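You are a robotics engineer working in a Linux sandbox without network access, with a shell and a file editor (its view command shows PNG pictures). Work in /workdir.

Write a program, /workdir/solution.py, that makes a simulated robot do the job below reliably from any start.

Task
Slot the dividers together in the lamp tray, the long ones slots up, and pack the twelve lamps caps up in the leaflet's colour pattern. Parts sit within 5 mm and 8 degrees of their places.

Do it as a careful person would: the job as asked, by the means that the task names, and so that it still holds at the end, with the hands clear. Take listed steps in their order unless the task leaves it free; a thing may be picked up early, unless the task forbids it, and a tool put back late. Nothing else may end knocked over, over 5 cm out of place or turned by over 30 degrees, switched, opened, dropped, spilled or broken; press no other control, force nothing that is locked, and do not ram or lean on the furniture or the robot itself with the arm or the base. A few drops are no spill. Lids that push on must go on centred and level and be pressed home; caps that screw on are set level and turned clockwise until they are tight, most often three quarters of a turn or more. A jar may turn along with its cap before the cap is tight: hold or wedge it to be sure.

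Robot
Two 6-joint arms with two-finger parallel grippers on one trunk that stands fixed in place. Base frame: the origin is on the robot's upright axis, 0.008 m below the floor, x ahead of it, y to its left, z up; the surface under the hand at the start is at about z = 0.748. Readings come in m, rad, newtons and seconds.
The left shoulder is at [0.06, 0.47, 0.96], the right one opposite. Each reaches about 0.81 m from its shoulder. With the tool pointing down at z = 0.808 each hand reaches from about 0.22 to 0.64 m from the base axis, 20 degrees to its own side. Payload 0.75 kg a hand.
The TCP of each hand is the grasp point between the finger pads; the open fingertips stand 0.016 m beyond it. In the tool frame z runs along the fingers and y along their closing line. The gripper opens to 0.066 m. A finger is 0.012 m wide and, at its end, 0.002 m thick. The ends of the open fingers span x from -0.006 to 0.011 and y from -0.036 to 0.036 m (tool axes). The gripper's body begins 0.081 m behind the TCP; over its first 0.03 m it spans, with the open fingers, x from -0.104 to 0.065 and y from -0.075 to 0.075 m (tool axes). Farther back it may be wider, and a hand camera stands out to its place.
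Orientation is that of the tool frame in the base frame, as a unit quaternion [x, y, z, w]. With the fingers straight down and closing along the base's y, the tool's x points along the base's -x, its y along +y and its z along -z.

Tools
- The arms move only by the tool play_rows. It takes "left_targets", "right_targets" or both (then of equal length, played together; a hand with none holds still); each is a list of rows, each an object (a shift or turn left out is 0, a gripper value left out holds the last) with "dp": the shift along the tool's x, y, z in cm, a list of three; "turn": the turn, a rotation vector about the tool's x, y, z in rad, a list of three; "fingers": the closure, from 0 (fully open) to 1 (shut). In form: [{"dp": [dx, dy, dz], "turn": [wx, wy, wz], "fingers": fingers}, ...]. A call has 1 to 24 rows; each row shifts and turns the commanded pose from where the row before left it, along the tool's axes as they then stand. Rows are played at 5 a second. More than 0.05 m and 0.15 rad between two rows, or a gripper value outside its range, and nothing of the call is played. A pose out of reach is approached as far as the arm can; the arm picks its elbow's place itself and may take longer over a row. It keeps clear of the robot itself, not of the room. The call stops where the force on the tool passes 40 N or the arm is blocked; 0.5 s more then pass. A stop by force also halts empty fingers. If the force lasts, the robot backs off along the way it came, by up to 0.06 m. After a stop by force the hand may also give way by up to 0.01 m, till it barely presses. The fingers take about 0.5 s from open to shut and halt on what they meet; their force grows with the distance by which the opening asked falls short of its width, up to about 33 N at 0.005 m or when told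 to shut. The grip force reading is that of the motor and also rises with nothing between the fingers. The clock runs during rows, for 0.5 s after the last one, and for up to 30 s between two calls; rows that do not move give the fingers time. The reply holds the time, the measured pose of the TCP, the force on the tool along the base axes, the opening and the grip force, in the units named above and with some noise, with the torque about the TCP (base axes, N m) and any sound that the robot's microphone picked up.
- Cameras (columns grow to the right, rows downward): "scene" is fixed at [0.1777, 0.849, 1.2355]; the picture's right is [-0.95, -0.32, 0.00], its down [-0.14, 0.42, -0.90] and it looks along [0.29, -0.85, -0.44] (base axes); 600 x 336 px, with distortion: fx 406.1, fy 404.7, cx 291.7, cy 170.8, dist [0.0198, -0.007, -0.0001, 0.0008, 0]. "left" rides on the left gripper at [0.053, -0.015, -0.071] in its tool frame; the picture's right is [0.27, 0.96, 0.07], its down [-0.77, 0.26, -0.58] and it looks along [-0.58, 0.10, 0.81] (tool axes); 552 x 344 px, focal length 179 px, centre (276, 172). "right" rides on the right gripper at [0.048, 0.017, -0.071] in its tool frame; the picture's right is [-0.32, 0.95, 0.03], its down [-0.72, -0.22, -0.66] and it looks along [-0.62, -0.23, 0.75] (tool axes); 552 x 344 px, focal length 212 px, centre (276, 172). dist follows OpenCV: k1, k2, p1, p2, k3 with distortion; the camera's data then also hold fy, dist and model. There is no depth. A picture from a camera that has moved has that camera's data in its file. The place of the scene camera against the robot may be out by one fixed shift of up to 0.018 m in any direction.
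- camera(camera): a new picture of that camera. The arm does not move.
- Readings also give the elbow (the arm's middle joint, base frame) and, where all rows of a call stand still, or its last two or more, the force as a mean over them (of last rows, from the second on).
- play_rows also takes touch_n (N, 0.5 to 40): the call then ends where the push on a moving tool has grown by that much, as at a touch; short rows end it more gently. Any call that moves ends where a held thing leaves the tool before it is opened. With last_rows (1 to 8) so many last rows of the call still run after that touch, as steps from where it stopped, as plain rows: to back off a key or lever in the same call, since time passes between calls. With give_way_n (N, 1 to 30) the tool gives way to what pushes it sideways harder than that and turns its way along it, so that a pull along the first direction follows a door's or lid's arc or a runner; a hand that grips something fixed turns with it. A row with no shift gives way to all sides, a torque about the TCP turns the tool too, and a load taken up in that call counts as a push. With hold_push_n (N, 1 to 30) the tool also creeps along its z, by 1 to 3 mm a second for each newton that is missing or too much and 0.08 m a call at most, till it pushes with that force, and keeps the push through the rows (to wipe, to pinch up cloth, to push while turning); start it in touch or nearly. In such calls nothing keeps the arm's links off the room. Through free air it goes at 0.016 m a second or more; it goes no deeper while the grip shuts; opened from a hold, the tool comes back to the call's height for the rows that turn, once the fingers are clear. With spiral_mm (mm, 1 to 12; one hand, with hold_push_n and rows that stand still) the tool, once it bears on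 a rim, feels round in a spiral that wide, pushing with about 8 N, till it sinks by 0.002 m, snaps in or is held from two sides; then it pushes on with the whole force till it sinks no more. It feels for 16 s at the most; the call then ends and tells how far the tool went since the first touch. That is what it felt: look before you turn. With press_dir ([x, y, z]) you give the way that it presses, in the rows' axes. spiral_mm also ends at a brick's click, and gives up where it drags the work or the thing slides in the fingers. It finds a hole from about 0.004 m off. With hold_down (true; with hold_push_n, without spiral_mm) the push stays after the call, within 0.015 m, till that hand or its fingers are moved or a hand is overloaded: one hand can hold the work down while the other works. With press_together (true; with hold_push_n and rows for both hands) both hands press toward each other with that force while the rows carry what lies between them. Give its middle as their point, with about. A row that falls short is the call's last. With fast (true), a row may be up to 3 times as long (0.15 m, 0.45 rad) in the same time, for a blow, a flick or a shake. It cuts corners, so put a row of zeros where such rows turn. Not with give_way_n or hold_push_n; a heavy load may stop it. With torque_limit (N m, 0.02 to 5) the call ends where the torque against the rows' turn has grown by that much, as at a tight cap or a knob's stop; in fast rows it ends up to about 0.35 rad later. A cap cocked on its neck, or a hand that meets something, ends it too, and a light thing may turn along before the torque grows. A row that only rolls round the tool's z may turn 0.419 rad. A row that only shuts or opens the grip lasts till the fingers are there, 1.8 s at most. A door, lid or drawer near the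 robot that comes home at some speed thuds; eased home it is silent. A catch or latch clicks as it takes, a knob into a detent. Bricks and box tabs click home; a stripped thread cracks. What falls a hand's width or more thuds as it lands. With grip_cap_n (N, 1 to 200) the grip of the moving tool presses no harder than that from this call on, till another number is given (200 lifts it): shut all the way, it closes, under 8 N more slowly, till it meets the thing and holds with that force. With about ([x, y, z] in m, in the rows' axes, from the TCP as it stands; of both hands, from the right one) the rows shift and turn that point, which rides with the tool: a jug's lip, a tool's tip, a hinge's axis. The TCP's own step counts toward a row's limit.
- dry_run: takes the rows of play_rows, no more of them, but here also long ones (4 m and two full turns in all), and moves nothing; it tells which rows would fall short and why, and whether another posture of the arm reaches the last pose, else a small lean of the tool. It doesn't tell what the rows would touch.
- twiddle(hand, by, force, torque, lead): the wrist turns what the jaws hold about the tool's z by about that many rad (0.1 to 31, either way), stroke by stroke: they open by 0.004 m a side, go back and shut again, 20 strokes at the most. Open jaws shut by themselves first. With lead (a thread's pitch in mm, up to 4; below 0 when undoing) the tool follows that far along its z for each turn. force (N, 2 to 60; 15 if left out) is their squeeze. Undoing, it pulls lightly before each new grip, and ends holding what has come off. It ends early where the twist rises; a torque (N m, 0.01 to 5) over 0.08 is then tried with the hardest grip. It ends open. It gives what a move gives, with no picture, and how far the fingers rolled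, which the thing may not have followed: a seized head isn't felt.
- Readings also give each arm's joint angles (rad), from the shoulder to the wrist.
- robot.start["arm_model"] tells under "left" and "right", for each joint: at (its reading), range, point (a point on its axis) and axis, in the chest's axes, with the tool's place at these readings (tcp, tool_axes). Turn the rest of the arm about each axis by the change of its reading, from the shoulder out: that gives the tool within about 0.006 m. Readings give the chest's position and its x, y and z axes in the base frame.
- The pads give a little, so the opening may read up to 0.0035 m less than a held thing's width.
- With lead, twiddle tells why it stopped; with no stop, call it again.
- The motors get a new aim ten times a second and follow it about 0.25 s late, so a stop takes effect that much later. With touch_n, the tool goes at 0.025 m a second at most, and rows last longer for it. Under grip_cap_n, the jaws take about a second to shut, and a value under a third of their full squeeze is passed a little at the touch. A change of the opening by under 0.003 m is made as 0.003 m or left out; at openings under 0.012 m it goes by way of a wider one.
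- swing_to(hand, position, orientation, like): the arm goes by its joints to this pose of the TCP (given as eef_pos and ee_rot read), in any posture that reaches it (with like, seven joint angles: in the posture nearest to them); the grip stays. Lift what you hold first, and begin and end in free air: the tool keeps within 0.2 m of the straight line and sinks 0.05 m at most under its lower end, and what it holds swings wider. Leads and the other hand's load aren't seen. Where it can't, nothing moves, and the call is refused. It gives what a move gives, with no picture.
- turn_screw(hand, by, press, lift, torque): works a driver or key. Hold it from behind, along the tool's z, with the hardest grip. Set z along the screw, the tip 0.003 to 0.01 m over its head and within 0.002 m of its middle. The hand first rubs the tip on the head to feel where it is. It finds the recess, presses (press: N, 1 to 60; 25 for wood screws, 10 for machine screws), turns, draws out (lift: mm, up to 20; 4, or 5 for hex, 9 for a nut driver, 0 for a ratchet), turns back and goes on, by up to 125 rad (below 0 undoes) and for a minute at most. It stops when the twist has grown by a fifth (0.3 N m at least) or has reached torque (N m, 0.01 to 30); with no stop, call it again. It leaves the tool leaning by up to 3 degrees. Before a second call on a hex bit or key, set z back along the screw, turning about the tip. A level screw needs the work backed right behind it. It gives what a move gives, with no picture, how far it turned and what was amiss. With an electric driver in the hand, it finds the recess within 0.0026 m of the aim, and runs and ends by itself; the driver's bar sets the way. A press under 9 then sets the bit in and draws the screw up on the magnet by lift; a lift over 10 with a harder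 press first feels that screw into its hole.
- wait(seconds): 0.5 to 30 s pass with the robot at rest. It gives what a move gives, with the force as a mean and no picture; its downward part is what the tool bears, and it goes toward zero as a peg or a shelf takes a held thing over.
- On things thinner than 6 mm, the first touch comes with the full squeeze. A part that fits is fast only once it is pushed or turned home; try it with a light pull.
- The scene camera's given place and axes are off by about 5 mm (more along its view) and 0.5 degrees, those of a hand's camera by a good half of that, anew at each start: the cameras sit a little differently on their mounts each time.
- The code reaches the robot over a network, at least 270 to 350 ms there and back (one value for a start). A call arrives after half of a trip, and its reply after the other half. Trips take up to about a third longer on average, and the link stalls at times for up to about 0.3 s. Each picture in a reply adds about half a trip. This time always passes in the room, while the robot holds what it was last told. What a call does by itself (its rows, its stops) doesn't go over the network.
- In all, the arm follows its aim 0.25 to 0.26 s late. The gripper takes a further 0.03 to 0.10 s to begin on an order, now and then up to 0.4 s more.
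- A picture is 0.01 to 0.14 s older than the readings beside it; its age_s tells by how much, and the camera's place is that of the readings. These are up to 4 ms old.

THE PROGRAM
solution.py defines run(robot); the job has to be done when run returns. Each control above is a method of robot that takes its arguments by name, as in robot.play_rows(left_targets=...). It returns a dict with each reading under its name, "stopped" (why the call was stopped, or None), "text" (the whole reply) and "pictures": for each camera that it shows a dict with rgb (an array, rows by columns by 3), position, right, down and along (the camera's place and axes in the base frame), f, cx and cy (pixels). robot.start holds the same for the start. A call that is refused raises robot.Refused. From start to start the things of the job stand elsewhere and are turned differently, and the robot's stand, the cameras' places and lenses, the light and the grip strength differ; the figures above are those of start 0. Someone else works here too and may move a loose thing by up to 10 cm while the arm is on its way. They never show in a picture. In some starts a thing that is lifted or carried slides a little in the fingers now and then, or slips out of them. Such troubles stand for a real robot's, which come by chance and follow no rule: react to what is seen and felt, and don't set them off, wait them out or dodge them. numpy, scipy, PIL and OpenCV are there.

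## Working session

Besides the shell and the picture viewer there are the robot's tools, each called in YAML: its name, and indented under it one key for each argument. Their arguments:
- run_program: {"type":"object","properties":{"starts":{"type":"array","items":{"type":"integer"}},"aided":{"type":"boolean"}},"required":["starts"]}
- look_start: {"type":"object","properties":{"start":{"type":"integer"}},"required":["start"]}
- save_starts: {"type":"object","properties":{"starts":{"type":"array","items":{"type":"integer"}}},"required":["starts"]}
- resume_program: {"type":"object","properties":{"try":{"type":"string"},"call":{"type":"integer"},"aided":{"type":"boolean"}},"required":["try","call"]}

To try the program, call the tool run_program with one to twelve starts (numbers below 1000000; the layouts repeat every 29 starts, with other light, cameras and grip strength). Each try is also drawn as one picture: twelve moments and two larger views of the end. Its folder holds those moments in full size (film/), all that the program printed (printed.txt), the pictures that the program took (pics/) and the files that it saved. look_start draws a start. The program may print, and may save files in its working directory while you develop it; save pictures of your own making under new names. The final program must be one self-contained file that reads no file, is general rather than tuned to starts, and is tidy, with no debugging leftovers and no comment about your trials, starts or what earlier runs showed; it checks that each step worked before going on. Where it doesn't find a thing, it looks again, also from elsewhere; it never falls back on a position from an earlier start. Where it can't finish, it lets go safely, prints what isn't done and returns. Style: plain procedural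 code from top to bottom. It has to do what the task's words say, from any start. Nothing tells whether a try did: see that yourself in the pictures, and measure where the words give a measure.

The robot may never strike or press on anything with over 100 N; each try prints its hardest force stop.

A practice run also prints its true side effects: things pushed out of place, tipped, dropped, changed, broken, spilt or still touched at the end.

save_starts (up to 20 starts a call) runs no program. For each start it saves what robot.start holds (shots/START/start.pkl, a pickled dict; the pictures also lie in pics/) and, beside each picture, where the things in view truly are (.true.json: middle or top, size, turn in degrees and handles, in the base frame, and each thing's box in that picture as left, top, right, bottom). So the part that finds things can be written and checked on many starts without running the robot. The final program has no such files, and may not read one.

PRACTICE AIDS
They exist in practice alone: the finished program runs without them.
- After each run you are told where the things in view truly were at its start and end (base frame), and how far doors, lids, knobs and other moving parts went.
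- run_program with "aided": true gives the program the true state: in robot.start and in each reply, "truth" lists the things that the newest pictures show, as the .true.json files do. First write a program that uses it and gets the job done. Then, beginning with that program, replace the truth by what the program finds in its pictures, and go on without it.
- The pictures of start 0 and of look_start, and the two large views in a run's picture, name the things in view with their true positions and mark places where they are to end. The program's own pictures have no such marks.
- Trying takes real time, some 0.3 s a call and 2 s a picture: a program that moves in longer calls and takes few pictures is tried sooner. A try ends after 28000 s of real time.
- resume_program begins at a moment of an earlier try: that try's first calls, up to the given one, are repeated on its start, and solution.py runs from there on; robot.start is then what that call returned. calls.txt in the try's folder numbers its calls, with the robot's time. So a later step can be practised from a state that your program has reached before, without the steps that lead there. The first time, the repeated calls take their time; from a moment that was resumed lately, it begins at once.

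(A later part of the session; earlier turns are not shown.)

```bash
cd /workdir/dev; cat src/85_steps.py src/90_main.py x_log.py ov.py common.py ed.py build.py
```

```text
# ---------------------------------------------------------------- taking and putting

def name_of(thing):
    return f"{thing.colour} lamp" if thing.kind == "lamp" else f"{thing.kind} divider"


def has_hold(job, hand):
    return job.reading[hand + "_opening"] > 1.2 * MM and job.reading[hand + "_finger_force"] > 3


def check_hold(job, hand, thing):
    if not has_hold(job, hand):
        raise Setback(f"the {name_of(thing)} isn't in the {hand} hand")


def close_in(job, hand, thing, grip, approach):
    """Brings the open fingers around a thing by way of a stop this far off, and shuts them on it."""
    start = middle_of(job, thing)
    for offset, level, upward in ((approach, 3 * MM, 8 * MM), (0 * Z, 1.2 * MM, 2.5 * MM)):
        slide_to(job, hand, shifted(pose_of(job, thing) @ grip, offset))
        look(job, hand)
        if thing.lost or thing.misses or norm(middle_of(job, thing) - start) > 8 * MM:
            raise Setback(f"the {name_of(thing)} isn't where it was")
        settle(job, hand, shifted(pose_of(job, thing) @ grip, offset), PAD[None], level, upward)
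    set_fingers(job, hand, 0)
    check_hold(job, hand, thing)
    rest_on(job, thing, hand, sliding(MM, 0.02, MM, 0.02))


def take(job, move):
    hand, thing = move.hand, move.thing
    start, grip = middle_of(job, thing), inverse(pose_of(job, thing)) @ move.take
    park(job, OTHER[hand])
    if move.take[2, 0] < -0.25:  # The camera hangs under the tool and won't see the thing from above.
        inspect(job, start, hand)
    else:
        travel(job, hand, hovering(job, hand, move.take), WIDE[thing.kind])
        look(job, hand)
    for swerve in (0.5, -0.5):
        if not thing.lost and not is_seen(thing):
            inspect(job, start, hand, swerve)
    thing.lost = not is_seen(thing)
    if thing.lost or norm(middle_of(job, thing) - start) > 8 * MM:
        raise Setback(f"the {name_of(thing)} isn't where it was")
    pose = pose_of(job, thing)
    if clearance(room_of(job, [thing]), hold_sweep(job, hand, thing.kind, pose, pose @ grip, WIDE[thing.kind])) < MM:
        raise Setback(f"something is in the way of the {name_of(thing)}")
    travel(job, hand, hovering(job, hand, pose @ grip), WIDE[thing.kind])
    close_in(job, hand, thing, grip, 32 * MM * Z)
    look(job, hand)
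    rise(job, hand)
    check_hold(job, hand, thing)
    look(job, hand)


def hand_over(job, move):
    giver, taker, thing = move.hand, move.last_hand, move.thing
    pose, grip = move.swap
    travel(job, giver, pose @ inverse(thing.local))
    travel(job, taker, pose_of(job, thing) @ grip @ rigid(-0.06 * Z), WIDE[thing.kind])
    check_hold(job, giver, thing)
    look(job, giver)
    look(job, taker)
    close_in(job, taker, thing, grip, -28 * MM * tool_pose(job, taker)[:3, 2])
    set_fingers(job, giver, WIDE[thing.kind])
    slide_to(job, giver, tool_pose(job, giver) @ rigid(-0.06 * Z))
    park(job, giver)
    check_hold(job, taker, thing)
    look(job, taker)


def putting_pose(job, thing, place, height=0.0):
    """The tool's pose that holds a thing this high over a place, as thing and place are known now."""
    return shifted(carrier_pose(job, place.carrier) @ place.local @ inverse(thing.local), height * Z)


def feet_of(job, thing):
    """The ends of a held thing's underside, in the tool frame."""
    return apply(thing.local, np.outer([-1, 1], X) * HALF_LENGTH.get(thing.kind, 0) * job.state[SCALE])


def watch(job, hand, thing, place):
    """Looks at a held thing and its place, with the other hand too where the first doesn't see both."""
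    check_hold(job, hand, thing)
    look(job, hand)
    unseen = [other for other in (thing, job.tray)[:1 + (place.carrier == "tray")] if not is_seen(other)]
    point = pose_of(job, place)[:3, 3] + 0.08 * Z
    for swerve in (0, 0.5, -0.5):
        if unseen and look_at(job, OTHER[hand], point, bearing(job, OTHER[hand], point) + swerve, 0.9, 0.38):
            unseen = [other for other in unseen if not is_seen(other)]
    if unseen:
        raise Setback(f"the {name_of(thing)} or its place can't be seen")


def lower(job, hand, thing, place, entry):
    """Lowers a held thing step by step from this height. False where it is held up."""
    feet = feet_of(job, thing)
    for height in np.linspace(entry, -MM, 1 + int(entry / (15 * MM if thing.kind == "lamp" else 10 * MM)))[1:]:
        goal = putting_pose(job, thing, place, height)
        slide_to(job, hand, goal, 7 * MM, free=False)
        lag = (apply(tool_pose(job, hand), feet) - apply(goal, feet))[:, 2].mean()
        if lag > 9 * MM:
            return False
    if lag > 2.5 * MM:
        slide_to(job, hand, shifted(goal, -lag * Z), 7 * MM, free=False)
    return True


def put(job, move):
    hand, thing, entry = move.last_hand, move.thing, entry_lift(job, move.goal)
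    turn = min(TURNS[thing.kind], key=lambda turn: norm(step_between(move.goal @ turn, move.put @ thing.local)))
    place = SimpleNamespace(carrier=job.target.carrier, local=job.target.local @ turn)

    def check_plan():
        if not is_near(putting_pose(job, thing, place), move.put, 4 * MM + move.margin):
            raise Setback(f"the {name_of(thing)} has slid in the fingers, or its place has moved")

    check_plan()
    park(job, OTHER[hand])
    travel(job, hand, hovering(job, hand, putting_pose(job, thing, place)))
    watch(job, hand, thing, place)
    check_plan()
    slide_to(job, hand, putting_pose(job, thing, place, entry + 5 * MM))
    watch(job, hand, thing, place)
    check_plan()
    job.failed.append((hand, move.put))
    settle(job, hand, putting_pose(job, thing, place, entry), feet_of(job, thing), 1.2 * MM, 5 * MM)
    down = lower(job, hand, thing, place, entry)
    check_hold(job, hand, thing)
    loosen(job, job.tray.block, sliding(1.5 * MM, 0.01))
    look(job, hand)
    if not down or (np.abs(misfit(job, thing, pose_of(job, place))) > (6 * MM, 6 * MM, 0.12)).any():
        raise Setback(f"the {name_of(thing)} didn't go into its place")
    set_fingers(job, hand, AJAR[thing.kind])
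    job.failed.pop()
    rest_on(job, thing, place.carrier, sliding(1.5 * MM, 0.02, 1.5 * MM, 0.02), pose_of(job, place))
    look(job, hand)
    rise(job, hand)


def confirm(job, hand, thing):
    """Sees where a thing that was let go has come to rest."""
    look(job, hand)
    for swerve in (0, 0.7, -0.7):
        if not thing.lost and not is_seen(thing):
            inspect(job, middle_of(job, thing), hand, swerve)
    thing.lost = not is_seen(thing)


def carry(job, move):
    """Makes a move. A hold is listed as failed until it has worked."""
    carrier = "tray" if over_tray(job, move.goal[:3, 3]) else "table"
    job.target = SimpleNamespace(carrier=carrier, local=inverse(carrier_pose(job, carrier)) @ move.goal)
    if move.thing.carrier != move.hand:
        job.failed.append((move.hand, move.take))
        take(job, move)
        job.failed.pop()
    if move.swap:
        hand_over(job, move)
    put(job, move)
    confirm(job, move.last_hand, move.thing)
# ---------------------------------------------------------------- the job

def clear_hands(job):
    """Lifts the hands above the things, and notes what has dropped out of them."""
    for hand in HANDS:
        thing = held_by(job, hand)
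        if thing and not has_hold(job, hand):
            rest_on(job, thing, "table", sliding(MM, 0.01))
            thing.lost = True
        if held_by(job, hand) is None and job.reading[hand + "_finger_force"] > 3:
            set_fingers(job, hand, min(job.reading[hand + "_opening"] + 14 * MM, FULL_OPENING))
        rise(job, hand)


def next_step(job):
    """Does what the scene asks for next. False when nothing more can be done."""
    clear_hands(job)
    if job.pattern is None:
        survey(job)
    if missing(job) and job.searches < 1:
        search(job)
    if job.tray.lost:
        return job.searches < 1
    if not empty_seats(job):
        for hand in HANDS:
            inspect(job, middle_of(job, job.tray), hand)
        return bool(empty_seats(job))
    move = plan_next(job)
    if move is None and job.failed:
        job.failed.clear()
        move = plan_next(job)
    if move:
        carry(job, move)
    return move is not None


def run(robot):
    job = new_job(robot)
    for _ in range(36):
        try:
            if not next_step(job):
                break
        except (Setback, robot.Refused) as setback:
            print("Setback:", setback)
    try:
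        clear_hands(job)
        for hand in HANDS:
            park(job, hand)
    except (Setback, robot.Refused) as setback:
        print("Setback:", setback)
    if job.pattern is None or job.tray.lost:
        print("Not done: the tray, its parts or the pattern weren't found.")
    elif empty_seats(job):
        print("Not done. Not in place:", ", ".join(name_of(seat) for seat in empty_seats(job)))
    else:
        print("Done: the dividers are slotted together and the lamps stand in the leaflet's pattern.")
import pickle as _pickle, time as _time, traceback as _tb
np.set_printoptions(suppress=True, linewidth=200, precision=1)
_N = [0, 0.0]; _OUT = open('out.txt', 'w'); _LOGF = open('log.pkl', 'wb'); _JOB = []; _CUR = [None, None]; _print = print
def dbg(*a):
    _print('[%d %.0f]' % (_N[0], _JOB[0].reading['time'] if _JOB else 0), *a, file=_OUT, flush=True)
def print(*a): _print('[%d]' % _N[0], *a); dbg('PRINT', *a)
class _Log:
    def __init__(s, robot): s.r = robot; s.start = robot.start; s.Refused = robot.Refused; _pickle.dump(('start', {}, robot.start), _LOGF)
    def __getattr__(s, n):
        def f(**k):
            t = _time.time(); r = getattr(s.r, n)(**k); _N[0] += 1; _N[1] += _time.time() - t; e = dict(r)
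            if n == 'camera':
                e['job'] = _pickle.dumps({a: b for a, b in vars(_JOB[0]).items() if a != 'robot'}); _CUR[1] = r.get('truth')
                e['pictures'] = {c: dict(p, rgb=cv2.imencode('.png', p['rgb'])[1]) for c, p in r['pictures'].items()}
            _pickle.dump((n, k, e), _LOGF); _LOGF.flush()
            snd = [(key, r[key]) for key in r if 'sound' in key or 'heard' in key]
            if r.get('stopped') or snd: dbg('   !!', r['stopped'], snd)
            return r
        return f
_new_job = new_job
def new_job(robot):
    _JOB.append(_new_job(robot)); return _JOB[0]
_settle = settle
def settle(job, hand, goal, points, level, upward):
    n = _N[0]; e0 = (apply(goal, points) - apply(tool_pose(job, hand), points)).mean(0) * 1e3
    _settle(job, hand, goal, points, level, upward)
    if _N[0] > n: dbg('   settle', _N[0] - n, e0, '->', (apply(goal, points) - apply(tool_pose(job, hand), points)).mean(0) * 1e3)
def _kind(n): return 'tray' if 'tray' in n else 'lamp' if 'lamp' in n else n.split()[0]
_look = look
def look(job, hand):
    was = [t.lost for t in job.things]; t0 = _time.process_time(); view = _look(job, hand); th = _CUR[0]
    msg = ['  look', hand[0], _tb.extract_stack()[-2].name, '%.1fs' % (_time.process_time() - t0), 'o%.1f' % (view.opening * 1e3), 'tray %.2f/%d' % (job.tray.support, job.tray.shown)]
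    if th is None: msg.append(''.join('%x' % len(present(job, k)) for k in ('tray', 'long', 'short', 'lamp')))
    else:
        P = pose_of(job, th); c = middle_of(job, th); G = inverse(tool_pose(job, th.carrier if th.carrier in HANDS else hand)) @ P
        msg += ['it %.2f/%d' % (th.support, th.shown), 'tilt %.1f' % np.degrees(np.arccos(min(1, P[2, 2]))), 'pad', apply(inverse(G), PAD) * 1e3, 'ang %.1f' % np.degrees(np.arctan2(G[0, 2], -G[2, 2]))]
        if _CUR[1]:
            T = min(_CUR[1], key=lambda t: norm(np.array(t['centre']) - c) + (_kind(t['name']) != th.kind)); msg += ['| true', (T['centre'] - c) * 1e3, T['tilt']]
    msg += ['%s#%d %s' % (t.kind, i, 'LOST' if t.lost else 'found') for i, t in enumerate(job.things) if t.lost != was[i] and job.pattern]
    msg += ['low#%d %.2f/%d' % (i, t.support, t.shown) for i, t in enumerate(job.things) if not t.lost and t.shown >= PLAIN and t.support < SUPPORTED]
    dbg(*msg); return view
_carry = carry
def carry(job, move):
    _CUR[0] = move.thing
    dbg('MOVE', name_of(move.thing), '#%d' % [t is move.thing for t in job.things].index(True), move.hand, 'swap' if move.swap else '', 'margin %.1f' % (move.margin * 1e3), 'tilt %.0f' % (np.degrees(np.arccos(min(1, -move.put[2, 2]))) * np.sign(-move.put[2, 0])), 'held' if move.take is None else move.take[:3, 3] * 1e3, move.put[:3, 3] * 1e3)
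    _carry(job, move)
    dbg('END', min((np.array(misfit(job, move.thing, s.pose)) * [1e3, 1e3, 57.3] for s in seats_of(job) if s.kind == move.thing.kind), key=norm), 'tray', job.tray.local[:2, 3] * 1e3, 'empty', len(empty_seats(job)))
_slide = slide_to
def slide_to(job, hand, goal, stride=12 * MM, free=True):
    _slide(job, hand, goal, stride, free)
    if not free:
        f = feet_of(job, held_by(job, hand)) if held_by(job, hand) else PAD[None]
        dbg('   down', (apply(tool_pose(job, hand), f) - apply(goal, f)).mean(0) * 1e3, 'F', np.array(job.reading[hand + '_contact_force']))
_run = run
def run(robot):
    t = _time.time()
    try: _run(_Log(robot))
    except Exception: dbg(_tb.format_exc()); raise
    finally: dbg('wall %.0f, in calls %.0f' % (_time.time() - t, _N[1]))
# ov.py RUN call... : replay the looks at these calls, draw overlays
from dbg import *
import sys
def replay(p,disc=True):
    job=SimpleNamespace(**pickle.loads(p['job'])); 
    for k,v in vars(new_job(SimpleNamespace(start=load(0)))).items(): vars(job).setdefault(k,v)
    v=new_view(job,p['cam'],p); ok=track(job,v)
    if ok and disc: discover(job,v)
    return job,v
if __name__=='__main__':
    P={p['call']:p for p in pics(log(sys.argv[1]))}; ims=[]; z=float(os.environ.get('Z',1.5))
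    for c in map(int,sys.argv[2:]):
        job,v=replay(P[c]); print(c,' '.join('#%d %.2f/%d%s'%(i,t.support,t.shown,'L'*t.lost) for i,t in enumerate(job.things) if t.shown>3))
        ims.append(overlay(job,v,z,job.things+[None])[:int(float(os.environ.get('H',240))*z)])
    montage('a.png',ims,2 if z>1.1 else 3,1)
import pickle, json, glob, numpy as np, cv2
def load(s): return pickle.load(open(f'/workdir/shots/{s}/start.pkl','rb'))
def truth(s):
    T={}
    for f in glob.glob(f'/workdir/shots/{s}/pics/*.true.json'):
        for t in json.load(open(f))['things']:
            T[(t['name'],tuple(t.get('centre',t.get('top',[]))))]=t
    return [T[k] for k in sorted(T)]
def save(name,rgb,z=1):
    if z!=1: rgb=cv2.resize(rgb,None,fx=z,fy=z,interpolation=cv2.INTER_CUBIC)
    cv2.imwrite('/workdir/view/'+name,rgb[...,::-1] if rgb.ndim==3 else rgb)
def log(run):
    f=glob.glob(f'/workdir/runs/{run:03d}_*/log.pkl') if isinstance(run,int) else glob.glob(f'/workdir/runs/{run}/log.pkl')
    F=open(f[0],'rb'); L=[]
    while True:
        try: L.append(pickle.load(F))
        except Exception: break
    return L[0] if isinstance(L[0],list) else L
def pics(L):
    out=[];last=None
    for i,(n,k,r) in enumerate(L):
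        if 'left_eef_pos' in r: last=r
        for c,p in r.get('pictures',{}).items():
            p=dict(p); p['cam']=c; p['read']=last; p['call']=i; p['job']=r.get('job'); p['truth']=r.get('truth'); out.append(p)
            if p['rgb'].ndim<3: p['rgb']=cv2.imdecode(p['rgb'],1)
    return out
def montage(name,ims,cols=3,z=1):
    H=max(i.shape[0] for i in ims);W=max(i.shape[1] for i in ims)
    ims=[np.pad(i,((0,H-i.shape[0]),(0,W-i.shape[1]),(0,0))) for i in ims]
    while len(ims)%cols: ims.append(np.zeros_like(ims[0]))
    save(name,np.vstack([np.hstack(ims[i:i+cols]) for i in range(0,len(ims),cols)]),z)
def sub(f,*pairs):
    s=open('src/'+f).read()
    for a,b in pairs:
        assert a in s,(f,a); s=s.replace(a,b)
    open('src/'+f,'w').write(s)
def cut(f,a,b,new):
    s=open('src/'+f).read(); i=s.index(a); j=s.index(b,i) if b else len(s); open('src/'+f,'w').write(s[:i]+new+s[j:])
import glob,sys
def source(extra=()):
    return '\n\n'.join(open(f).read() for f in sorted(glob.glob('/workdir/dev/src/*.py'))+['/workdir/dev/'+e for e in extra])
if __name__=='__main__':
    open('/workdir/solution.py','w').write(source(sys.argv[1:]))
```

```bash
cd /workdir/runs; ls; cat 016_start64/printed.txt | head -50; grep -n "MOVE\|END\|PRINT" 016_start64/out.txt | cut -c1-170 | head -70
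```

```text
002_start1
004_start0
005_start0
006_start0
007_start0
008_start0
009_start1
009_start2
010_start8
011_start8
012_start31
012_start35
012_start38
012_start42
012_start44
012_start49
012_start51
012_start55
013_start31
013_start38
014_start31
015_start13
016_start31
016_start58
016_start59
016_start61
016_start62
016_start63
016_start64
016_start65
[141] Setback: the long divider didn't go into its place
[230] Setback: the long divider didn't go into its place
[245] Setback: the long divider has slid in the fingers, or its place has moved
[259] Setback: the long divider didn't go into its place
[282] Setback: the long divider didn't go into its place
[295] Setback: the long divider didn't go into its place
[317] Setback: the long divider or its place can't be seen
[320] Not done: the tray, its parts or the pattern weren't found.
17:[38 91] MOVE long divider #2 left  margin 9.0 tilt -0 [281.9 406.1 801.8] [481.2 136.9 800.6]
35:[66 134] END [ 0.5 -0.2  0.1] tray [455.2 116. ] empty 16
36:[66 134] MOVE long divider #1 left  margin 9.0 tilt -0 [325.5 416.8 801.7] [425.6 131.3 799.8]
54:[92 173] END [ 0.5 -0.1  0.1] tray [455.  116.2] empty 15
55:[92 173] MOVE short divider #3 right  margin 8.4 tilt -20 [ 336.1 -149.7  799.2] [396.   53.8 798.3]
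74:[121 219] END [ 0.5 -0.4  0.3] tray [454.4 115.1] empty 15
75:[121 219] MOVE long divider #2 left  margin 9.0 tilt -0 [478.7 132.2 803.6] [480.3 136.2 799.7]
89:[141 255] PRINT Setback: the long divider didn't go into its place
120:[220 510] MOVE long divider #2 left  margin 9.0 tilt 11 held [480.8 142.9 800. ]
128:[230 536] PRINT Setback: the long divider didn't go into its place
129:[231 544] MOVE long divider #2 left swap margin 2.1 tilt -30 [483.2 137.9 978.8] [495.6  23.8 797.1]
135:[245 587] PRINT Setback: the long divider has slid in the fingers, or its place has moved
136:[245 587] MOVE long divider #2 right  margin 1.7 tilt -29 held [496.4  17.4 796.6]
148:[259 616] PRINT Setback: the long divider didn't go into its place
149:[260 623] MOVE long divider #2 right swap margin 9.0 tilt -10 [492.9  17.5 941.2] [480.5 152.  799.2]
161:[282 678] PRINT Setback: the long divider didn't go into its place
162:[283 683] MOVE long divider #2 left  margin 9.0 tilt -9 held [479.8 151.5 802.9]
173:[295 703] PRINT Setback: the long divider didn't go into its place
174:[296 709] MOVE long divider #2 left swap margin 2.0 tilt -30 [482.2 149.  935.5] [500.3  19.8 797.3]
185:[317 759] PRINT Setback: the long divider or its place can't be seen
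186:[320 771] PRINT Not done: the tray, its parts or the pattern weren't found.
```

```bash
cd /workdir/runs; sed -n 17,92p 016_start64/out.txt | cut -c1-200
```

```text
[38 91] MOVE long divider #2 left  margin 9.0 tilt -0 [281.9 406.1 801.8] [481.2 136.9 800.6]
[41 98]   look l take 0.3s o27.9 tray 0.84/128 it 0.98/109 tilt 0.1 pad [ 18.8  -1.2 147.3] ang -0.2 | true [ 4.6 -4.5 -2. ] 0
[43 102]   look l close_in 0.4s o27.9 tray 0.64/95 it 0.80/123 tilt 0.1 pad [21.5 -1.2 84.9] ang -0.1 | true [ 4.6 -4.5 -1.9] 0
[45 104]   look l close_in 0.3s o27.9 tray 0.68/50 it 1.00/128 tilt 0.0 pad [21.2 -0.9 51.7] ang -0.1 | true [ 4.8 -4.3 -1.9] 0
[47 106]   look l take 0.2s o3.2 tray 0.00/0 it 0.99/49 tilt 0.2 pad [21.3 -0.  52.1] ang -0.0 | true [ 3.9 -4.2 -1.4] 0
[49 110]   look l take 0.3s o3.0 tray 0.00/0 it 1.00/42 tilt 0.3 pad [21.3 -0.  52.4] ang 0.2 | true [ 4.5 -4.1 -1.5] 0
[51 114]   look l watch 0.3s o3.0 tray 1.00/288 it 1.00/30 tilt 0.4 pad [21.2 -0.  52.6] ang 0.2 | true [ -0.6 -10.   -1.3] 1
[53 117]   look l watch 0.3s o3.0 tray 1.00/353 it 1.00/27 tilt 0.1 pad [21.3 -0.  52.6] ang 0.2 | true [ -0.6 -10.1  -0.9] 1
[55 120]    settle 2 [-1.2 -0.9 -1.4] -> [-0.7 -0.4 -0.6]
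[56 122]    down [-1.2  0.4 -2.4] F [ 3.2 -3.1  5.3]
[57 123]    down [-0.5  1.2 -2. ] F [ 2.1 -2.7  4.7]
[58 124]    down [-1.   0.5 -2.1] F [ 2.7 -2.   5.6]
[59 126]    down [-0.9  0.3 -2.6] F [ 1.7 -0.7  4.7]
[60 127]    down [-1.1  0.1 -2. ] F [ 3.7 -2.3  5.1]
[61 129]    down [-0.3  0.2  0.9] F [-0.6 -0.9  8.5]
[62 129]   look l put 0.3s o3.2 tray 1.00/344 it 0.85/44 tilt 0.2 pad [21.2  0.  52.3] ang -0.0 | true [ -1.  -10.5  -0.9] 0
[64 131]   look l put 0.3s o14.3 tray 1.00/282 it 0.85/66 tilt 0.2 pad [23.   0.3 49. ] ang 0.4 | true [ -1.1 -10.2  -0.7] 0
[66 134]   look l confirm 0.3s o14.3 tray 1.00/331 it 0.94/70 tilt 0.1 pad [ 24.5  -0.1 146.8] ang 0.2 | true [ -1.2 -10.5  -0.9] 0
[66 134] END [ 0.5 -0.2  0.1] tray [455.2 116. ] empty 16
[66 134] MOVE long divider #1 left  margin 9.0 tilt -0 [325.5 416.8 801.7] [425.6 131.3 799.8]
[68 138]   look l take 0.4s o28.1 tray 0.79/85 it 0.99/112 tilt 0.1 pad [ 21.7   1.7 145.4] ang 0.1 | true [ 4.9 -6.1 -1.9] 0
[70 141]   look l close_in 0.4s o28.1 tray 0.62/50 it 0.99/124 tilt 0.1 pad [22.2  0.1 82.8] ang -0.2 | true [ 5.  -6.2 -1.9] 0
[72 144]   look l close_in 0.3s o28.1 tray 0.71/42 it 0.98/126 tilt 0.1 pad [20.1 -0.4 51.9] ang -0.2 | true [ 5.1 -6.3 -1.9] 0
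[73 146]    settle 1 [-0.7  1.1 -0.3] -> [ 0.6 -0.3  0.6]
[75 147]   look l take 0.2s o3.2 tray 0.00/0 it 1.00/41 tilt 0.2 pad [21.6 -0.  51.2] ang 0.2 | true [ 5.4 -6.1 -1.6] 0
[77 151]   look l take 0.3s o3.0 tray 0.00/0 it 1.00/41 tilt 0.2 pad [21.7 -0.  51.3] ang 0.2 | true [ 5.2 -6.4 -1.9] 0
[79 155]   look l watch 0.3s o3.0 tray 0.99/349 it 1.00/33 tilt 0.3 pad [21.6 -0.  51.4] ang 0.2 | true [-1.2 -8.1 -0.8] 0
[81 158]   look l watch 0.3s o3.0 tray 1.00/366 it 1.00/25 tilt 0.3 pad [21.6 -0.  51.5] ang 0.3 | true [-1.1 -8.4 -0.7] 0
[82 160]    down [-0.1  0.3 -1. ] F [ 1.5 -1.7  5.4]
[83 162]    down [ 0.1  0.8 -0.7] F [ 1.2 -2.   4.7]
[84 163]    down [-0.5 -0.8 -0.8] F [ 2.7 -1.7  4.9]
[85 165]    down [ 0.  -0.5 -0.3] F [ 1.7 -2.5  5.8]
[86 166]    down [-0.1 -0.3  0.2] F [ 3.1 -3.4  5.6]
[87 168]    down [ 0.3 -0.6  1.1] F [ 0.6 -1.1  7.4]
[88 168]   look l put 0.3s o3.0 tray 1.00/235 it 1.00/32 tilt 0.3 pad [21.6  0.  51.5] ang 0.4 | true [-0.6 -8.7 -0.9] 0
[90 170]   look l put 0.3s o14.1 tray 1.00/218 it 0.77/66 tilt 0.2 pad [22.3  0.6 49.7] ang 0.1 | true [-0.7 -8.8 -0.8] 0
[92 173]   look l confirm 0.3s o14.1 tray 1.00/355 it 0.93/70 tilt 0.1 pad [ 23.4  -0.7 146.1] ang 0.1 | true [-0.6 -8.8 -0.9] 0
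[92 173] END [ 0.5 -0.1  0.1] tray [455.  116.2] empty 15
[92 173] MOVE short divider #3 right  margin 8.4 tilt -20 [ 336.1 -149.7  799.2] [396.   53.8 798.3]
[95 181]   look r take 0.3s o27.9 tray 1.00/36 it 0.99/89 tilt 0.3 pad [ 59.1  -0.9 145.8] ang 20.0 | true [-7.9 -6.2 -0.5] 0
[97 184]   look r close_in 0.3s o27.9 tray 0.00/0 it 1.00/98 tilt 0.3 pad [61.5 -0.2 84.8] ang 19.6 | true [-8.  -5.7 -0.5] 0
[99 186]   look r close_in 0.3s o27.9 tray 0.00/0 it 1.00/91 tilt 0.3 pad [61.6 -2.1 52.1] ang 19.6 | true [-8.  -5.6 -0.4] 0
[100 188]    settle 1 [-1.8 -2.1 -0.6] -> [-0.1  0.6 -0.6]
[102 190]   look r take 0.3s o3.2 tray 0.00/0 it 1.00/55 tilt 0.4 pad [58.9  0.  52.5] ang 20.1 | true [-9.  -5.8 -0. ] 0
[104 193]   look r take 0.3s o3.0 tray 0.00/0 it 1.00/55 tilt 0.6 pad [59.   0.1 52.7] ang 20.3 | true [-9.7 -5.7  0.5] 0
[106 198]   look r watch 0.3s o3.0 tray 1.00/353 it 1.00/55 tilt 0.3 pad [59.   0.1 53. ] ang 20.6 | true [-2.7 -9.8  0.6] 1
[108 201]   look r watch 0.3s o3.0 tray 1.00/369 it 1.00/55 tilt 0.3 pad [59.   0.  52.9] ang 20.6 | true [-2.8 -9.6  1.1] 1
[110 204]    settle 2 [-0.6  0.9 -4.5] -> [0.8 0.1 1.7]
[111 206]    down [ 0.2 -2.7 -2.8] F [ -7.3 -14.5   1. ]
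[112 207]    down [-0.4 -2.1 -1.3] F [-1.3 -1.5  5.2]
[113 209]    down [-0.1 -1.1  0.4] F [2.9 5.  5.8]
[114 210]    down [-0.7  0.   0.4] F [1.9 2.5 5. ]
[115 212]    down [ 0.2 -0.1  0.1] F [2.9 6.3 4.8]
[116 213]    down [-0.7 -1.4 -0.4] F [ 0.5 -0.1  4.9]
[117 213]   look r put 0.3s o3.0 tray 1.00/254 it 1.00/47 tilt 0.4 pad [59.   0.  52.6] ang 20.6 | true [-2.5 -9.4  0.2] 1
[119 216]   look r put 0.3s o14.1 tray 0.99/228 it 1.00/76 tilt 0.4 pad [58.3 -0.9 52.9] ang 20.1 | true [-3.  -9.9 -0.4] 1
[121 219]   look r confirm 0.3s o14.1 tray 1.00/355 it 1.00/67 tilt 0.3 pad [ 59.6  -0.9 147.8] ang 20.2 | true [ -3.  -10.   -0.5] 1
[121 219] END [ 0.5 -0.4  0.3] tray [454.4 115.1] empty 15
[121 219] MOVE long divider #2 left  margin 9.0 tilt -0 [478.7 132.2 803.6] [480.3 136.2 799.7]
[124 229]   look l take 0.3s o28.1 tray 0.98/333 it 0.94/112 tilt 2.7 pad [ 21.2   9.4 144.6] ang -0.8 | true [ 0.7 -8.  -2.4] 0
[126 232]   look l close_in 0.3s o28.1 tray 1.00/339 it 0.94/126 tilt 2.7 pad [23.2  1.1 78.3] ang 0.6 | true [ 0.5 -7.9 -2.3] 0
[128 234]   look l close_in 0.3s o28.1 tray 1.00/304 it 0.93/126 tilt 2.7 pad [21.8 -1.1 50.8] ang 0.0 | true [ 0.5 -8.  -2.1] 0
[130 237]   look l take 0.3s o3.2 tray 1.00/326 it 0.92/38 tilt 3.1 pad [21.9 -0.5 51.1] ang 0.4 | true [-0.4 -7.  -1.7] 1
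[132 240]   look l take 0.4s o3.2 tray 0.97/315 it 0.90/29 tilt 3.1 pad [21.8 -0.4 50.9] ang 0.4 | true [-0.5 -7.8 -2.4] 2 low#3 0.13/49
[133 240]   look l watch 1.6s o3.2 tray 0.97/315 it 0.95/29 tilt 3.1 pad [21.8 -0.4 50.9] ang 0.4 | true [-1.4 -7.9 -2.4] 2 short#3 LOST
[135 246]   look l watch 1.6s o3.0 tray 0.94/353 it 0.86/28 tilt 0.3 pad [21.8 -0.3 50.8] ang 0.6 | true [-0.6 -7.9 -2.2] 1
[136 249]    settle 1 [ 1.  -1.2 -1.8] -> [-0.  -0.4 -2.2]
[137 250]    down [-0.   1.4 -1.8] F [-1.4  2.3  3.8]
[138 252]    down [ 1.2 -1.1  3.1] F [ 2.3 -1.1  8.2]
[139 254]    down [ 1.1 -3.4  5. ] F [-2.9  0.5  6.5]
[140 255]    down [ 2.7 -4.3 10. ] F [ 3.3 -3.9 14.8]
[141 255]   look l put 1.6s o3.2 tray 0.92/369 it 0.89/35 tilt 5.8 pad [23.2 -0.2 47.2] ang -5.9 | true [-1.8 -4.6 -6.8] 11
[141 255] PRINT Setback: the long divider didn't go into its place
[144 263]   look l look_at 1.9s o3.0 tray 0.95/283 it 0.75/40 tilt 2.7 pad [23.9 -0.3 47.4] ang -6.0 | true [-6.4 -5.  -7.1] 3 low#1 0.29/58 low#5 0.30/49
[146 267]   look l look_at 2.2s o3.0 tray 0.95/252 it 0.82/38 tilt 2.1 pad [24.5 -0.3 47.5] ang -6.4 | true [-5.4 -3.5 -6.8] 3 short#5 LOST lamp#16 LOST low#4 0.54/34
[149 276]   look r look_at 1.8s o65.9 tray 0.90/139 it 0.67/25 tilt 12.0 pad [23.  -0.3 49.9] ang -12.2 | true [ 4.4 -5.5 -1.6] 11 short#5 found lamp#16 found low#1 0.25/35
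```

```bash
cd /workdir/runs; cat 016_start61/printed.txt; awk -F'[][ ]' '$2>=455 && $2<=540' 016_start61/out.txt | cut -c1-200
```

```text
[485] Setback: the left hand doesn't get to its place
[517] Setback: the long divider has slid in the fingers, or its place has moved
[602] Setback: the long divider didn't go into its place
[615] Setback: the long divider didn't go into its place
[622] Setback: the long divider isn't where it was
[647] Setback: the long divider or its place can't be seen
[650] Not done: the tray, its parts or the pattern weren't found.
[455 808]   look l put 0.4s o38.2 tray 0.82/181 it 0.84/74 tilt 0.4 pad [-3.2  2.  83. ] ang -34.1 | true [ 3.   3.5 -0.8] 0
[457 811]   look l confirm 0.4s o38.2 tray 0.98/215 it 0.88/72 tilt 0.6 pad [ -6.1   2.  141.8] ang -34.2 | true [ 3.1  3.5 -0.8] 0
[457 811] END [ 1.3 -0.3  0.6] tray [509.8 -57.3] empty 5
[457 811] MOVE red lamp #14 left  margin 3.2 tilt 64 [498.9 521.1 833.3] [590.1  -3.6 837. ]
[459 818]   look l look_at 0.2s o65.9 tray 0.00/0 it 0.95/47 tilt 0.0 pad [-26.2   8.4 267. ] ang -0.3 | true [ 3.   3.8 -1.4] 0
[462 825]   look l close_in 0.8s o48.0 tray 0.63/46 it 0.78/43 tilt 0.0 pad [  0.    1.  119.7] ang -63.4 | true [ 3.3  3.6 -1.4] 0
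[464 828]   look l close_in 0.4s o48.0 tray 0.75/5 it 0.84/97 tilt 0.0 pad [ 2.   1.  87.5] ang -63.4 | true [ 3.4  3.5 -1.4] 0
[466 831]    settle 2 [-2. -1.  1.] -> [-0.9 -0.1 -0.1]
[468 833]   look l take 2.1s o24.6 tray 0.17/24 it 0.86/86 tilt 1.0 pad [ 0.1  0.4 88.9] ang -64.8 | true [ 3.   2.9 -1.6] 1 tray#0 LOST
[470 838]   look l take 1.8s o24.6 tray 1.00/2 it 0.86/82 tilt 1.1 pad [ 0.   0.3 88.9] ang -64.9 | true [ 3.7  3.2 -1.2] 1
[472 845]   look l watch 1.6s o24.6 tray 0.00/0 it 0.85/84 tilt 0.6 pad [ 0.   0.4 89. ] ang -65.2 | true [ 2.9  2.7 -0.6] 1
[474 850]   look r look_at 0.5s o65.9 tray 0.96/74 it 0.68/47 tilt 0.5 pad [ 0.   0.3 88.9] ang -65.0 | true [ 2.8  2.6 -0.7] 1 tray#0 found
[476 853]   look l watch 0.2s o24.6 tray 0.00/0 it 0.80/82 tilt 0.4 pad [ 0.  -0.5 88.1] ang -67.6 | true [ 2.6  3.6 -1.5] 1
[477 853]   look r look_at 0.6s o65.9 tray 1.00/70 it 0.69/45 tilt 0.1 pad [ 0.  -0.7 88.5] ang -68.0 | true [ 2.7  3.2 -1.1] 1
[485 870] PRINT Setback: the left hand doesn't get to its place
[486 872] MOVE red lamp #14 left  margin 9.0 tilt 68 held [317.8   4.9 832.8]
[489 878]   look l watch 0.2s o24.6 tray 0.00/0 it 0.89/75 tilt 6.1 pad [ 0.1 -0.6 87.3] ang -73.1 | true [ 2.4  2.3 -1.1] 6
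[491 882]   look l watch 0.4s o24.6 tray 0.76/66 it 0.84/74 tilt 0.7 pad [ 0.1 -0.5 87.3] ang -73.2 | true [ 2.7  2.5 -0.6] 1
[492 884]    settle 1 [-3.3 -4.1  4.8] -> [-0.6 -1.   2.9]
[493 885]    down [ 0.2  2.9 -9.8] F [-10.2  10.4   6.7]
[494 886]    down [ 1.1 -2.1  0.6] F [-11.   10.5  13.5]
[495 886]   look l put 0.4s o24.6 tray 0.69/55 it 0.86/73 tilt 0.1 pad [ 0.1 -0.6 87.1] ang -73.5 | true [ 2.4  2.5 -1.2] 0
[497 889]   look l put 0.2s o38.2 tray 0.90/41 it 0.87/93 tilt 0.4 pad [-0.6 -0.1 81.9] ang -73.6 | true [ 2.8  1.9 -1.2] 0
[499 892]   look l confirm 0.2s o38.2 tray 0.95/40 it 0.18/5 tilt 0.4 pad [ -9.9   2.4 164.3] ang -72.4 | true [ 0.8  3.  -1.2] 0
[501 897]   look l look_at 0.4s o65.9 tray 1.00/133 it 0.95/47 tilt 0.3 pad [-16.8  26.  266.7] ang -0.2 | true [ 1.5  3.  -1.4] 0
[501 897] END [118.9  -3.6   0.3] tray [510.  -57.1] empty 5
[501 897] MOVE long divider #1 right  margin 9.0 tilt 0 [428.  -78.6 799. ] [427.1 -78.6 798.3]
[504 906]   look r take 0.4s o27.7 tray 0.95/287 it 0.98/42 tilt 8.6 pad [ 84.5  15.4 143.7] ang 0.0 | true [ 2.8  7.2 -1.2] 0
[506 909]   look r close_in 0.6s o27.7 tray 0.96/243 it 0.85/56 tilt 8.4 pad [83.8  2.3 79. ] ang -0.1 | true [ 2.7  6.9 -1.2] 0
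[508 912]   look r close_in 0.6s o27.7 tray 0.95/213 it 0.66/70 tilt 8.1 pad [81.7  0.4 49.4] ang -0.1 | true [ 2.6  6.6 -1.1] 0 low#11 0.33/15
[509 914]    settle 1 [-2.7  0.3 -1.3] -> [-0.3  0.3  1.7]
[511 915]   look r take 1.2s o3.5 tray 0.78/216 it 0.39/15 tilt 7.8 pad [84.  -1.8 49.1] ang 0.1 | true [1.8 5.8 1.8] 3 low#1 0.39/15
[513 920]   look r take 1.2s o2.7 tray 0.90/197 it 0.32/20 tilt 6.3 pad [83.9 -1.7 49.4] ang -0.0 | true [ -1.9   2.5 -10.9] 12 low#1 0.32/20 low#2 0.03/61 low#3 0.03/77 low#4 0.02/17 low#6 0.24/62 lo
[515 923]   look r watch 3.5s o2.7 tray 0.89/200 it 0.30/21 tilt 0.1 pad [83.8 -1.6 49.6] ang -0.2 | true [ -1.9   3.4 -10.5] 9 long#2 LOST short#3 LOST lamp#6 LOST lamp#9 LOST low#1 0.30/21 low#4 0.0
[517 930]   look l look_at 3.7s o65.9 tray 0.76/194 it 0.82/60 tilt 8.8 pad [86.4 -1.6 47.9] ang -8.9 | true [0.9 4.  0.5] 9 lamp#6 found lamp#9 found low#4 0.11/42 low#5 0.04/27 low#7 0.16/52 low#8 0
[517 930] PRINT Setback: the long divider has slid in the fingers, or its place has moved
[521 943]   look r look_at 3.6s o2.7 tray 0.84/196 it 0.67/17 tilt 8.0 pad [85.4 -1.3 47.8] ang -9.1 | true [1.5 0.9 0.3] 8 short#4 LOST short#5 LOST low#6 0.19/53 low#10 0.08/17 low#16 0.59/30 low#17
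[523 948]   look r look_at 3.2s o2.7 tray 0.93/162 it 0.73/16 tilt 9.4 pad [85.1 -1.2 47.8] ang -9.4 | true [1.2 1.3 1.3] 9 lamp#14 LOST
[524 948]    !! None [('heard', 'thud')]
[525 953]   look r look_at 3.8s o2.7 tray 0.96/171 it 0.47/17 tilt 7.7 pad [85.2 -1.2 47.8] ang -9.5 | true [1.6 1.3 1.5] 8 lamp#10 LOST low#1 0.47/17 low#13 0.00/12
[527 959]   look r look_at 3.2s o2.7 tray 0.97/127 it 0.47/17 tilt 7.4 pad [85.  -1.2 47.8] ang -9.5 | true [1.3 2.6 1.1] 8 lamp#10 found low#1 0.47/17 low#12 0.59/29
[530 968]   look l look_at 2.8s o65.9 tray 0.00/0 it 0.00/0 tilt 9.4 pad [85.  -1.2 47.8] ang -9.5 | true [1.8 2.8 1.4] 9
[532 975]   look l look_at 2.8s o65.9 tray 0.00/0 it 0.00/0 tilt 9.3 pad [85.  -1.2 47.8] ang -9.5 | true [1.7 3.1 1.2] 9
[535 984]   look r look_at 3.3s o2.7 tray 1.00/231 it 0.82/15 tilt 2.6 pad [83.9 -1.  42.5] ang -9.3 | true [ 3.1  2.5 -4.2] 1 lamp#14 found low#13 0.00/16 low#16 0.57/22
[537 992]   look r look_at 2.7s o2.7 tray 0.00/0 it 0.38/16 tilt 9.3 pad [83.9 -1.  42.4] ang -9.3 | true [ 1.9  4.  -4.3] 9 low#1 0.38/16
[539 997]   look r look_at 2.6s o2.7 tray 0.00/0 it 0.77/14 tilt 10.0 pad [84.8 -1.  42.2] ang -9.9 | true [ 0.8  2.9 -3.2] 9
```

```bash
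cd /workdir/runs; cat 016_start31/printed.txt; awk -F'[][ ]' '$2>=305 && $2<=400' 016_start31/out.txt | cut -c1-190 | head -60
```

```text
[325] Setback: the left arm stopped: stopped in row 5 (left hand): the held thing left the tool; the commanded pose is now the measured one
[496] Not done. Not in place: blue lamp
[305 520]    down [ 0.4  1.5 -2.1] F [-1.1 -1.8  3.7]
[306 522]    down [ 0.8  1.6 -0.5] F [2.8 3.9 5.4]
[307 523]    down [0.2 0.4 0.3] F [2.8 4.3 4.3]
[308 525]    down [1.5 0.6 0.9] F [2.  3.8 5.6]
[309 525]   look r put 0.7s o23.1 tray 0.92/207 it 0.92/52 tilt 0.1 pad [-1.1 -0.6 85.3] ang -32.4 | true [ 3.6 10.3 -1.2] 1
[311 528]   look r put 0.7s o38.1 tray 0.88/205 it 0.88/65 tilt 0.8 pad [-2.4 -1.2 83.1] ang -33.0 | true [ 4.6 11.1 -1.6] 0
[313 530]   look r confirm 0.6s o38.1 tray 1.00/222 it 0.91/70 tilt 0.8 pad [ -3.9  -1.2 137.4] ang -32.9 | true [ 4.6 11.1 -1.5] 0
[313 530] END [1.5 0.1 0.8] tray [458.2  31. ] empty 7
[313 530] MOVE blue lamp #10 left  margin 9.0 tilt 16 [434.4 238.2 833.9] [424.2 -13.5 837.8]
[316 540]   look l look_at 0.6s o66.0 tray 1.00/153 it 0.99/45 tilt 0.6 pad [-19.1  26.6 262.3] ang -0.9 | true [65.3  3.8 -1.9] 0
[319 544]   look l close_in 0.6s o48.0 tray 1.00/121 it 0.97/98 tilt 0.6 pad [  0.8   1.4 114.5] ang -15.9 | true [65.3  3.9 -2. ] 0
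[321 547]   look l close_in 0.5s o48.0 tray 0.99/94 it 0.97/116 tilt 0.6 pad [-0.3 -1.6 82.5] ang -15.9 | true [65.3  3.9 -1.9] 0
[322 549]    settle 1 [0.3 1.6 1.5] -> [-0.   1.3  1.2]
[324 551]   look l take 0.5s o24.3 tray 0.78/74 it 0.99/106 tilt 1.1 pad [ 0.8 -0.5 82.5] ang -16.3 | true [65.5  3.9 -2.2] 0
[325 551]    !! stopped in row 5 (left hand): the held thing left the tool; the commanded pose is now the measured one []
[325 554] PRINT Setback: the left arm stopped: stopped in row 5 (left hand): the held thing left the tool; the commanded pose is now the measured one
[329 559]   look l look_at 0.8s o66.0 tray 0.99/69 it 0.97/51 tilt 90.2 pad [282.9 -61.2   4.2] ang 90.0 | true [121.9 -48.3  27.6] 0 lamp#10 found low#12 0.48/17
[331 563]   look l look_at 0.6s o66.0 tray 0.99/154 it 0.93/44 tilt 90.6 pad [282.8 -53.   90.5] ang 90.6 | true [121.8 -48.3  27. ] 0
[333 566]   look l look_at 0.6s o66.0 tray 1.00/44 it 0.94/43 tilt 91.0 pad [289.2 -30.7  75.8] ang 91.3 | true [121.8 -48.3  27.2] 0 low#12 0.46/16
[333 566] MOVE blue lamp #13 left  margin 9.0 tilt 16 [309.4 133.4 834.3] [424.4 -12.8 837.8]
[335 571]   look l look_at 0.9s o66.0 tray 1.00/161 it 0.97/45 tilt 0.0 pad [ -6.4  26.5 263.5] ang -0.2 | true [ 2.9  9.  -1.9] 0
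[338 576]   look l close_in 0.6s o48.0 tray 1.00/108 it 0.95/97 tilt 0.0 pad [  0.9  -0.4 116.5] ang -16.3 | true [ 2.9  8.8 -1.9] 0
[340 579]   look l close_in 0.7s o48.0 tray 1.00/71 it 0.94/117 tilt 0.0 pad [-0.4 -0.7 84.2] ang -16.3 | true [ 2.9  8.8 -1.9] 0
[342 582]   look l take 0.6s o23.2 tray 1.00/20 it 0.98/105 tilt 0.9 pad [-0.1  0.1 84.1] ang -16.9 | true [ 2.3  8.3 -0.6] 1
[344 586]   look l take 0.6s o23.2 tray 1.00/72 it 0.98/105 tilt 1.0 pad [-0.2  0.3 84.6] ang -16.6 | true [ 2.8  8.3 -0.7] 1
[346 590]   look l watch 0.6s o23.1 tray 1.00/123 it 0.85/106 tilt 1.1 pad [-0.2  0.3 84.3] ang -17.0 | true [ 4.7  9.6 -1.1] 0
[348 593]   look l watch 0.6s o23.1 tray 1.00/134 it 0.89/104 tilt 0.6 pad [-0.2  0.3 84.1] ang -17.2 | true [ 5.1 10.1 -1.5] 1
[349 595]    settle 1 [ 1.3 -2.  -2.9] -> [ 1.  -0.7  1.3]
[350 597]    down [-0.1  2.3 -2. ] F [ 2.1 -2.1  4.6]
[351 598]    down [-0.4  0.4 -1. ] F [ 3.8 -6.   5.2]
[352 600]    down [-0.   0.  -1.1] F [ 3.2 -6.1  5.2]
[353 601]    down [ 1.3 -0.3  0.9] F [ 4.7 -6.5  7.7]
[354 601]   look l put 0.6s o23.1 tray 0.93/155 it 0.91/61 tilt 0.1 pad [-0.2  0.3 84.4] ang -17.3 | true [ 4.2 10.1 -1.4] 1
[356 604]   look l put 0.5s o38.1 tray 0.89/159 it 0.95/71 tilt 0.6 pad [-1.6  1.4 82.4] ang -17.9 | true [ 4.8 10.4 -1.3] 0
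[358 607]   look l confirm 0.6s o38.1 tray 1.00/141 it 0.91/60 tilt 0.4 pad [  0.8   3.6 138.5] ang -17.5 | true [ 4.8 10.4 -1.3] 0
[358 607] END [ 1.  -0.1  0.4] tray [458.3  31.3] empty 6
[358 607] MOVE blue lamp #14 left  margin 9.0 tilt 8 [412.8 449.4 834.1] [493.6  73.6 837.6]
[360 614]   look l take 0.3s o48.1 tray 0.00/0 it 0.93/77 tilt 0.0 pad [  1.   -0.  138.8] ang -8.1 | true [-0.8  9.8 -1.9] 0
[362 616]   look l close_in 0.3s o48.1 tray 0.00/0 it 0.96/88 tilt 0.0 pad [  0.6   2.  115.4] ang -8.3 | true [-0.8  9.9 -1.9] 0
[364 619]   look l close_in 0.3s o48.1 tray 0.00/0 it 0.97/107 tilt 0.0 pad [ 0.8 -0.5 83.5] ang -8.1 | true [-0.9  9.9 -1.9] 0
[366 622]   look l take 0.3s o23.2 tray 0.00/0 it 1.00/94 tilt 0.8 pad [ 0.1 -0.1 83.3] ang -8.9 | true [-1.3  9.4 -0.4] 0
[368 625]   look l take 0.4s o23.2 tray 1.00/45 it 0.99/94 tilt 0.5 pad [ 0.  -0.1 83.6] ang -8.6 | true [-1.3  9.8 -0.7] 0
[370 630]   look l watch 0.6s o23.2 tray 0.99/184 it 0.98/94 tilt 0.4 pad [-0.  -0.1 83.3] ang -8.9 | true [ 3.6 10.6 -1.4] 0
[372 633]   look l watch 0.6s o23.1 tray 1.00/224 it 0.88/95 tilt 1.1 pad [-0.1 -0.  84. ] ang -9.3 | true [ 4.1 10.8 -1.3] 0
[373 635]    settle 1 [ 3.4 -3.6  3.3] -> [ 0.7 -1.1 -3. ]
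[374 637]    down [ 1.6 -0.4  0.3] F [ 4.8 -4.4  4.9]
[375 638]    down [ 1.7 -0.1  0.7] F [ 5.8 -4.5  4.5]
[376 640]    down [ 0.9 -0.4 -0.9] F [ 5.6 -4.5  4.6]
[377 642]    down [ 0.8 -0.2  1.2] F [ 1.5 -2.4  6.1]
[378 642]   look l put 0.7s o23.1 tray 1.00/137 it 0.94/60 tilt 0.4 pad [ 0.  -0.1 83.9] ang -9.1 | true [ 3.5 10.8 -1.7] 1 low#12 0.19/13
[380 644]   look l put 0.7s o38.1 tray 1.00/129 it 0.92/74 tilt 0.7 pad [-1.9 -0.9 81.7] ang -10.0 | true [ 3.7 10.5 -1.6] 0
[382 647]   look l confirm 0.6s o38.1 tray 1.00/233 it 0.88/58 tilt 0.8 pad [ -2.5  -0.8 134.6] ang -10.0 | true [ 3.6 10.6 -1.6] 0
[382 647] END [1.2 0.2 0.8] tray [458.6  31.3] empty 5
[382 647] MOVE yellow lamp #9 left  margin 9.0 tilt 8 [499.  229.4 834.1] [435.2  34.7 837.6]
[384 652]   look l take 0.6s o48.1 tray 1.00/118 it 0.94/77 tilt 0.5 pad [ -0.8  -2.2 140.4] ang -8.2 | true [ 1.8 10.9 -1.9] 0
[386 655]   look l close_in 0.5s o48.1 tray 1.00/114 it 0.96/87 tilt 0.5 pad [ -0.1  -1.2 117.3] ang -8.1 | true [ 1.8 10.9 -1.9] 0
[388 657]   look l close_in 0.5s o48.1 tray 1.00/64 it 0.99/106 tilt 0.5 pad [ 1.2  0.6 85. ] ang -8.0 | true [ 1.7 11.  -1.9] 0
[389 660]    settle 1 [-1.3 -0.4 -1. ] -> [-0.2 -0.9  0.1]
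[391 661]   look l take 0.6s o23.2 tray 1.00/68 it 1.00/93 tilt 1.0 pad [-0.5  0.3 84. ] ang -8.1 | true [ 1.4 10.9 -0.8] 1
[393 665]   look l take 0.7s o23.2 tray 1.00/192 it 0.98/92 tilt 0.8 pad [-0.6  0.3 84.3] ang -8.1 | true [ 2.2 11.5 -1.1] 1
```

```bash
cd /workdir/runs; ls 016_start31 016_start31/film | head -40; sed -n 320,330p 016_start31/calls.txt | cut -c1-250
```

```text
016_start31:
calls.txt
film
film.png
log.pkl
out.txt
pics
printed.txt
solution.py

016_start31/film:
00_0s.png
01_42s.png
02_72s.png
03_114s.png
04_144s.png
05_205s.png
06_259s.png
07_367s.png
08_460s.png
09_633s.png
10_744s.png
11_848s.png
320 546.8 s play_rows
321 547.2 s camera
322 549.1 s play_rows
323 550.6 s play_rows
324 550.9 s camera
325 553.8 s play_rows
326 555.2 s play_rows
327 556.3 s swing_to
328 558.8 s play_rows
329 559.1 s camera
330 562.7 s play_rows
```

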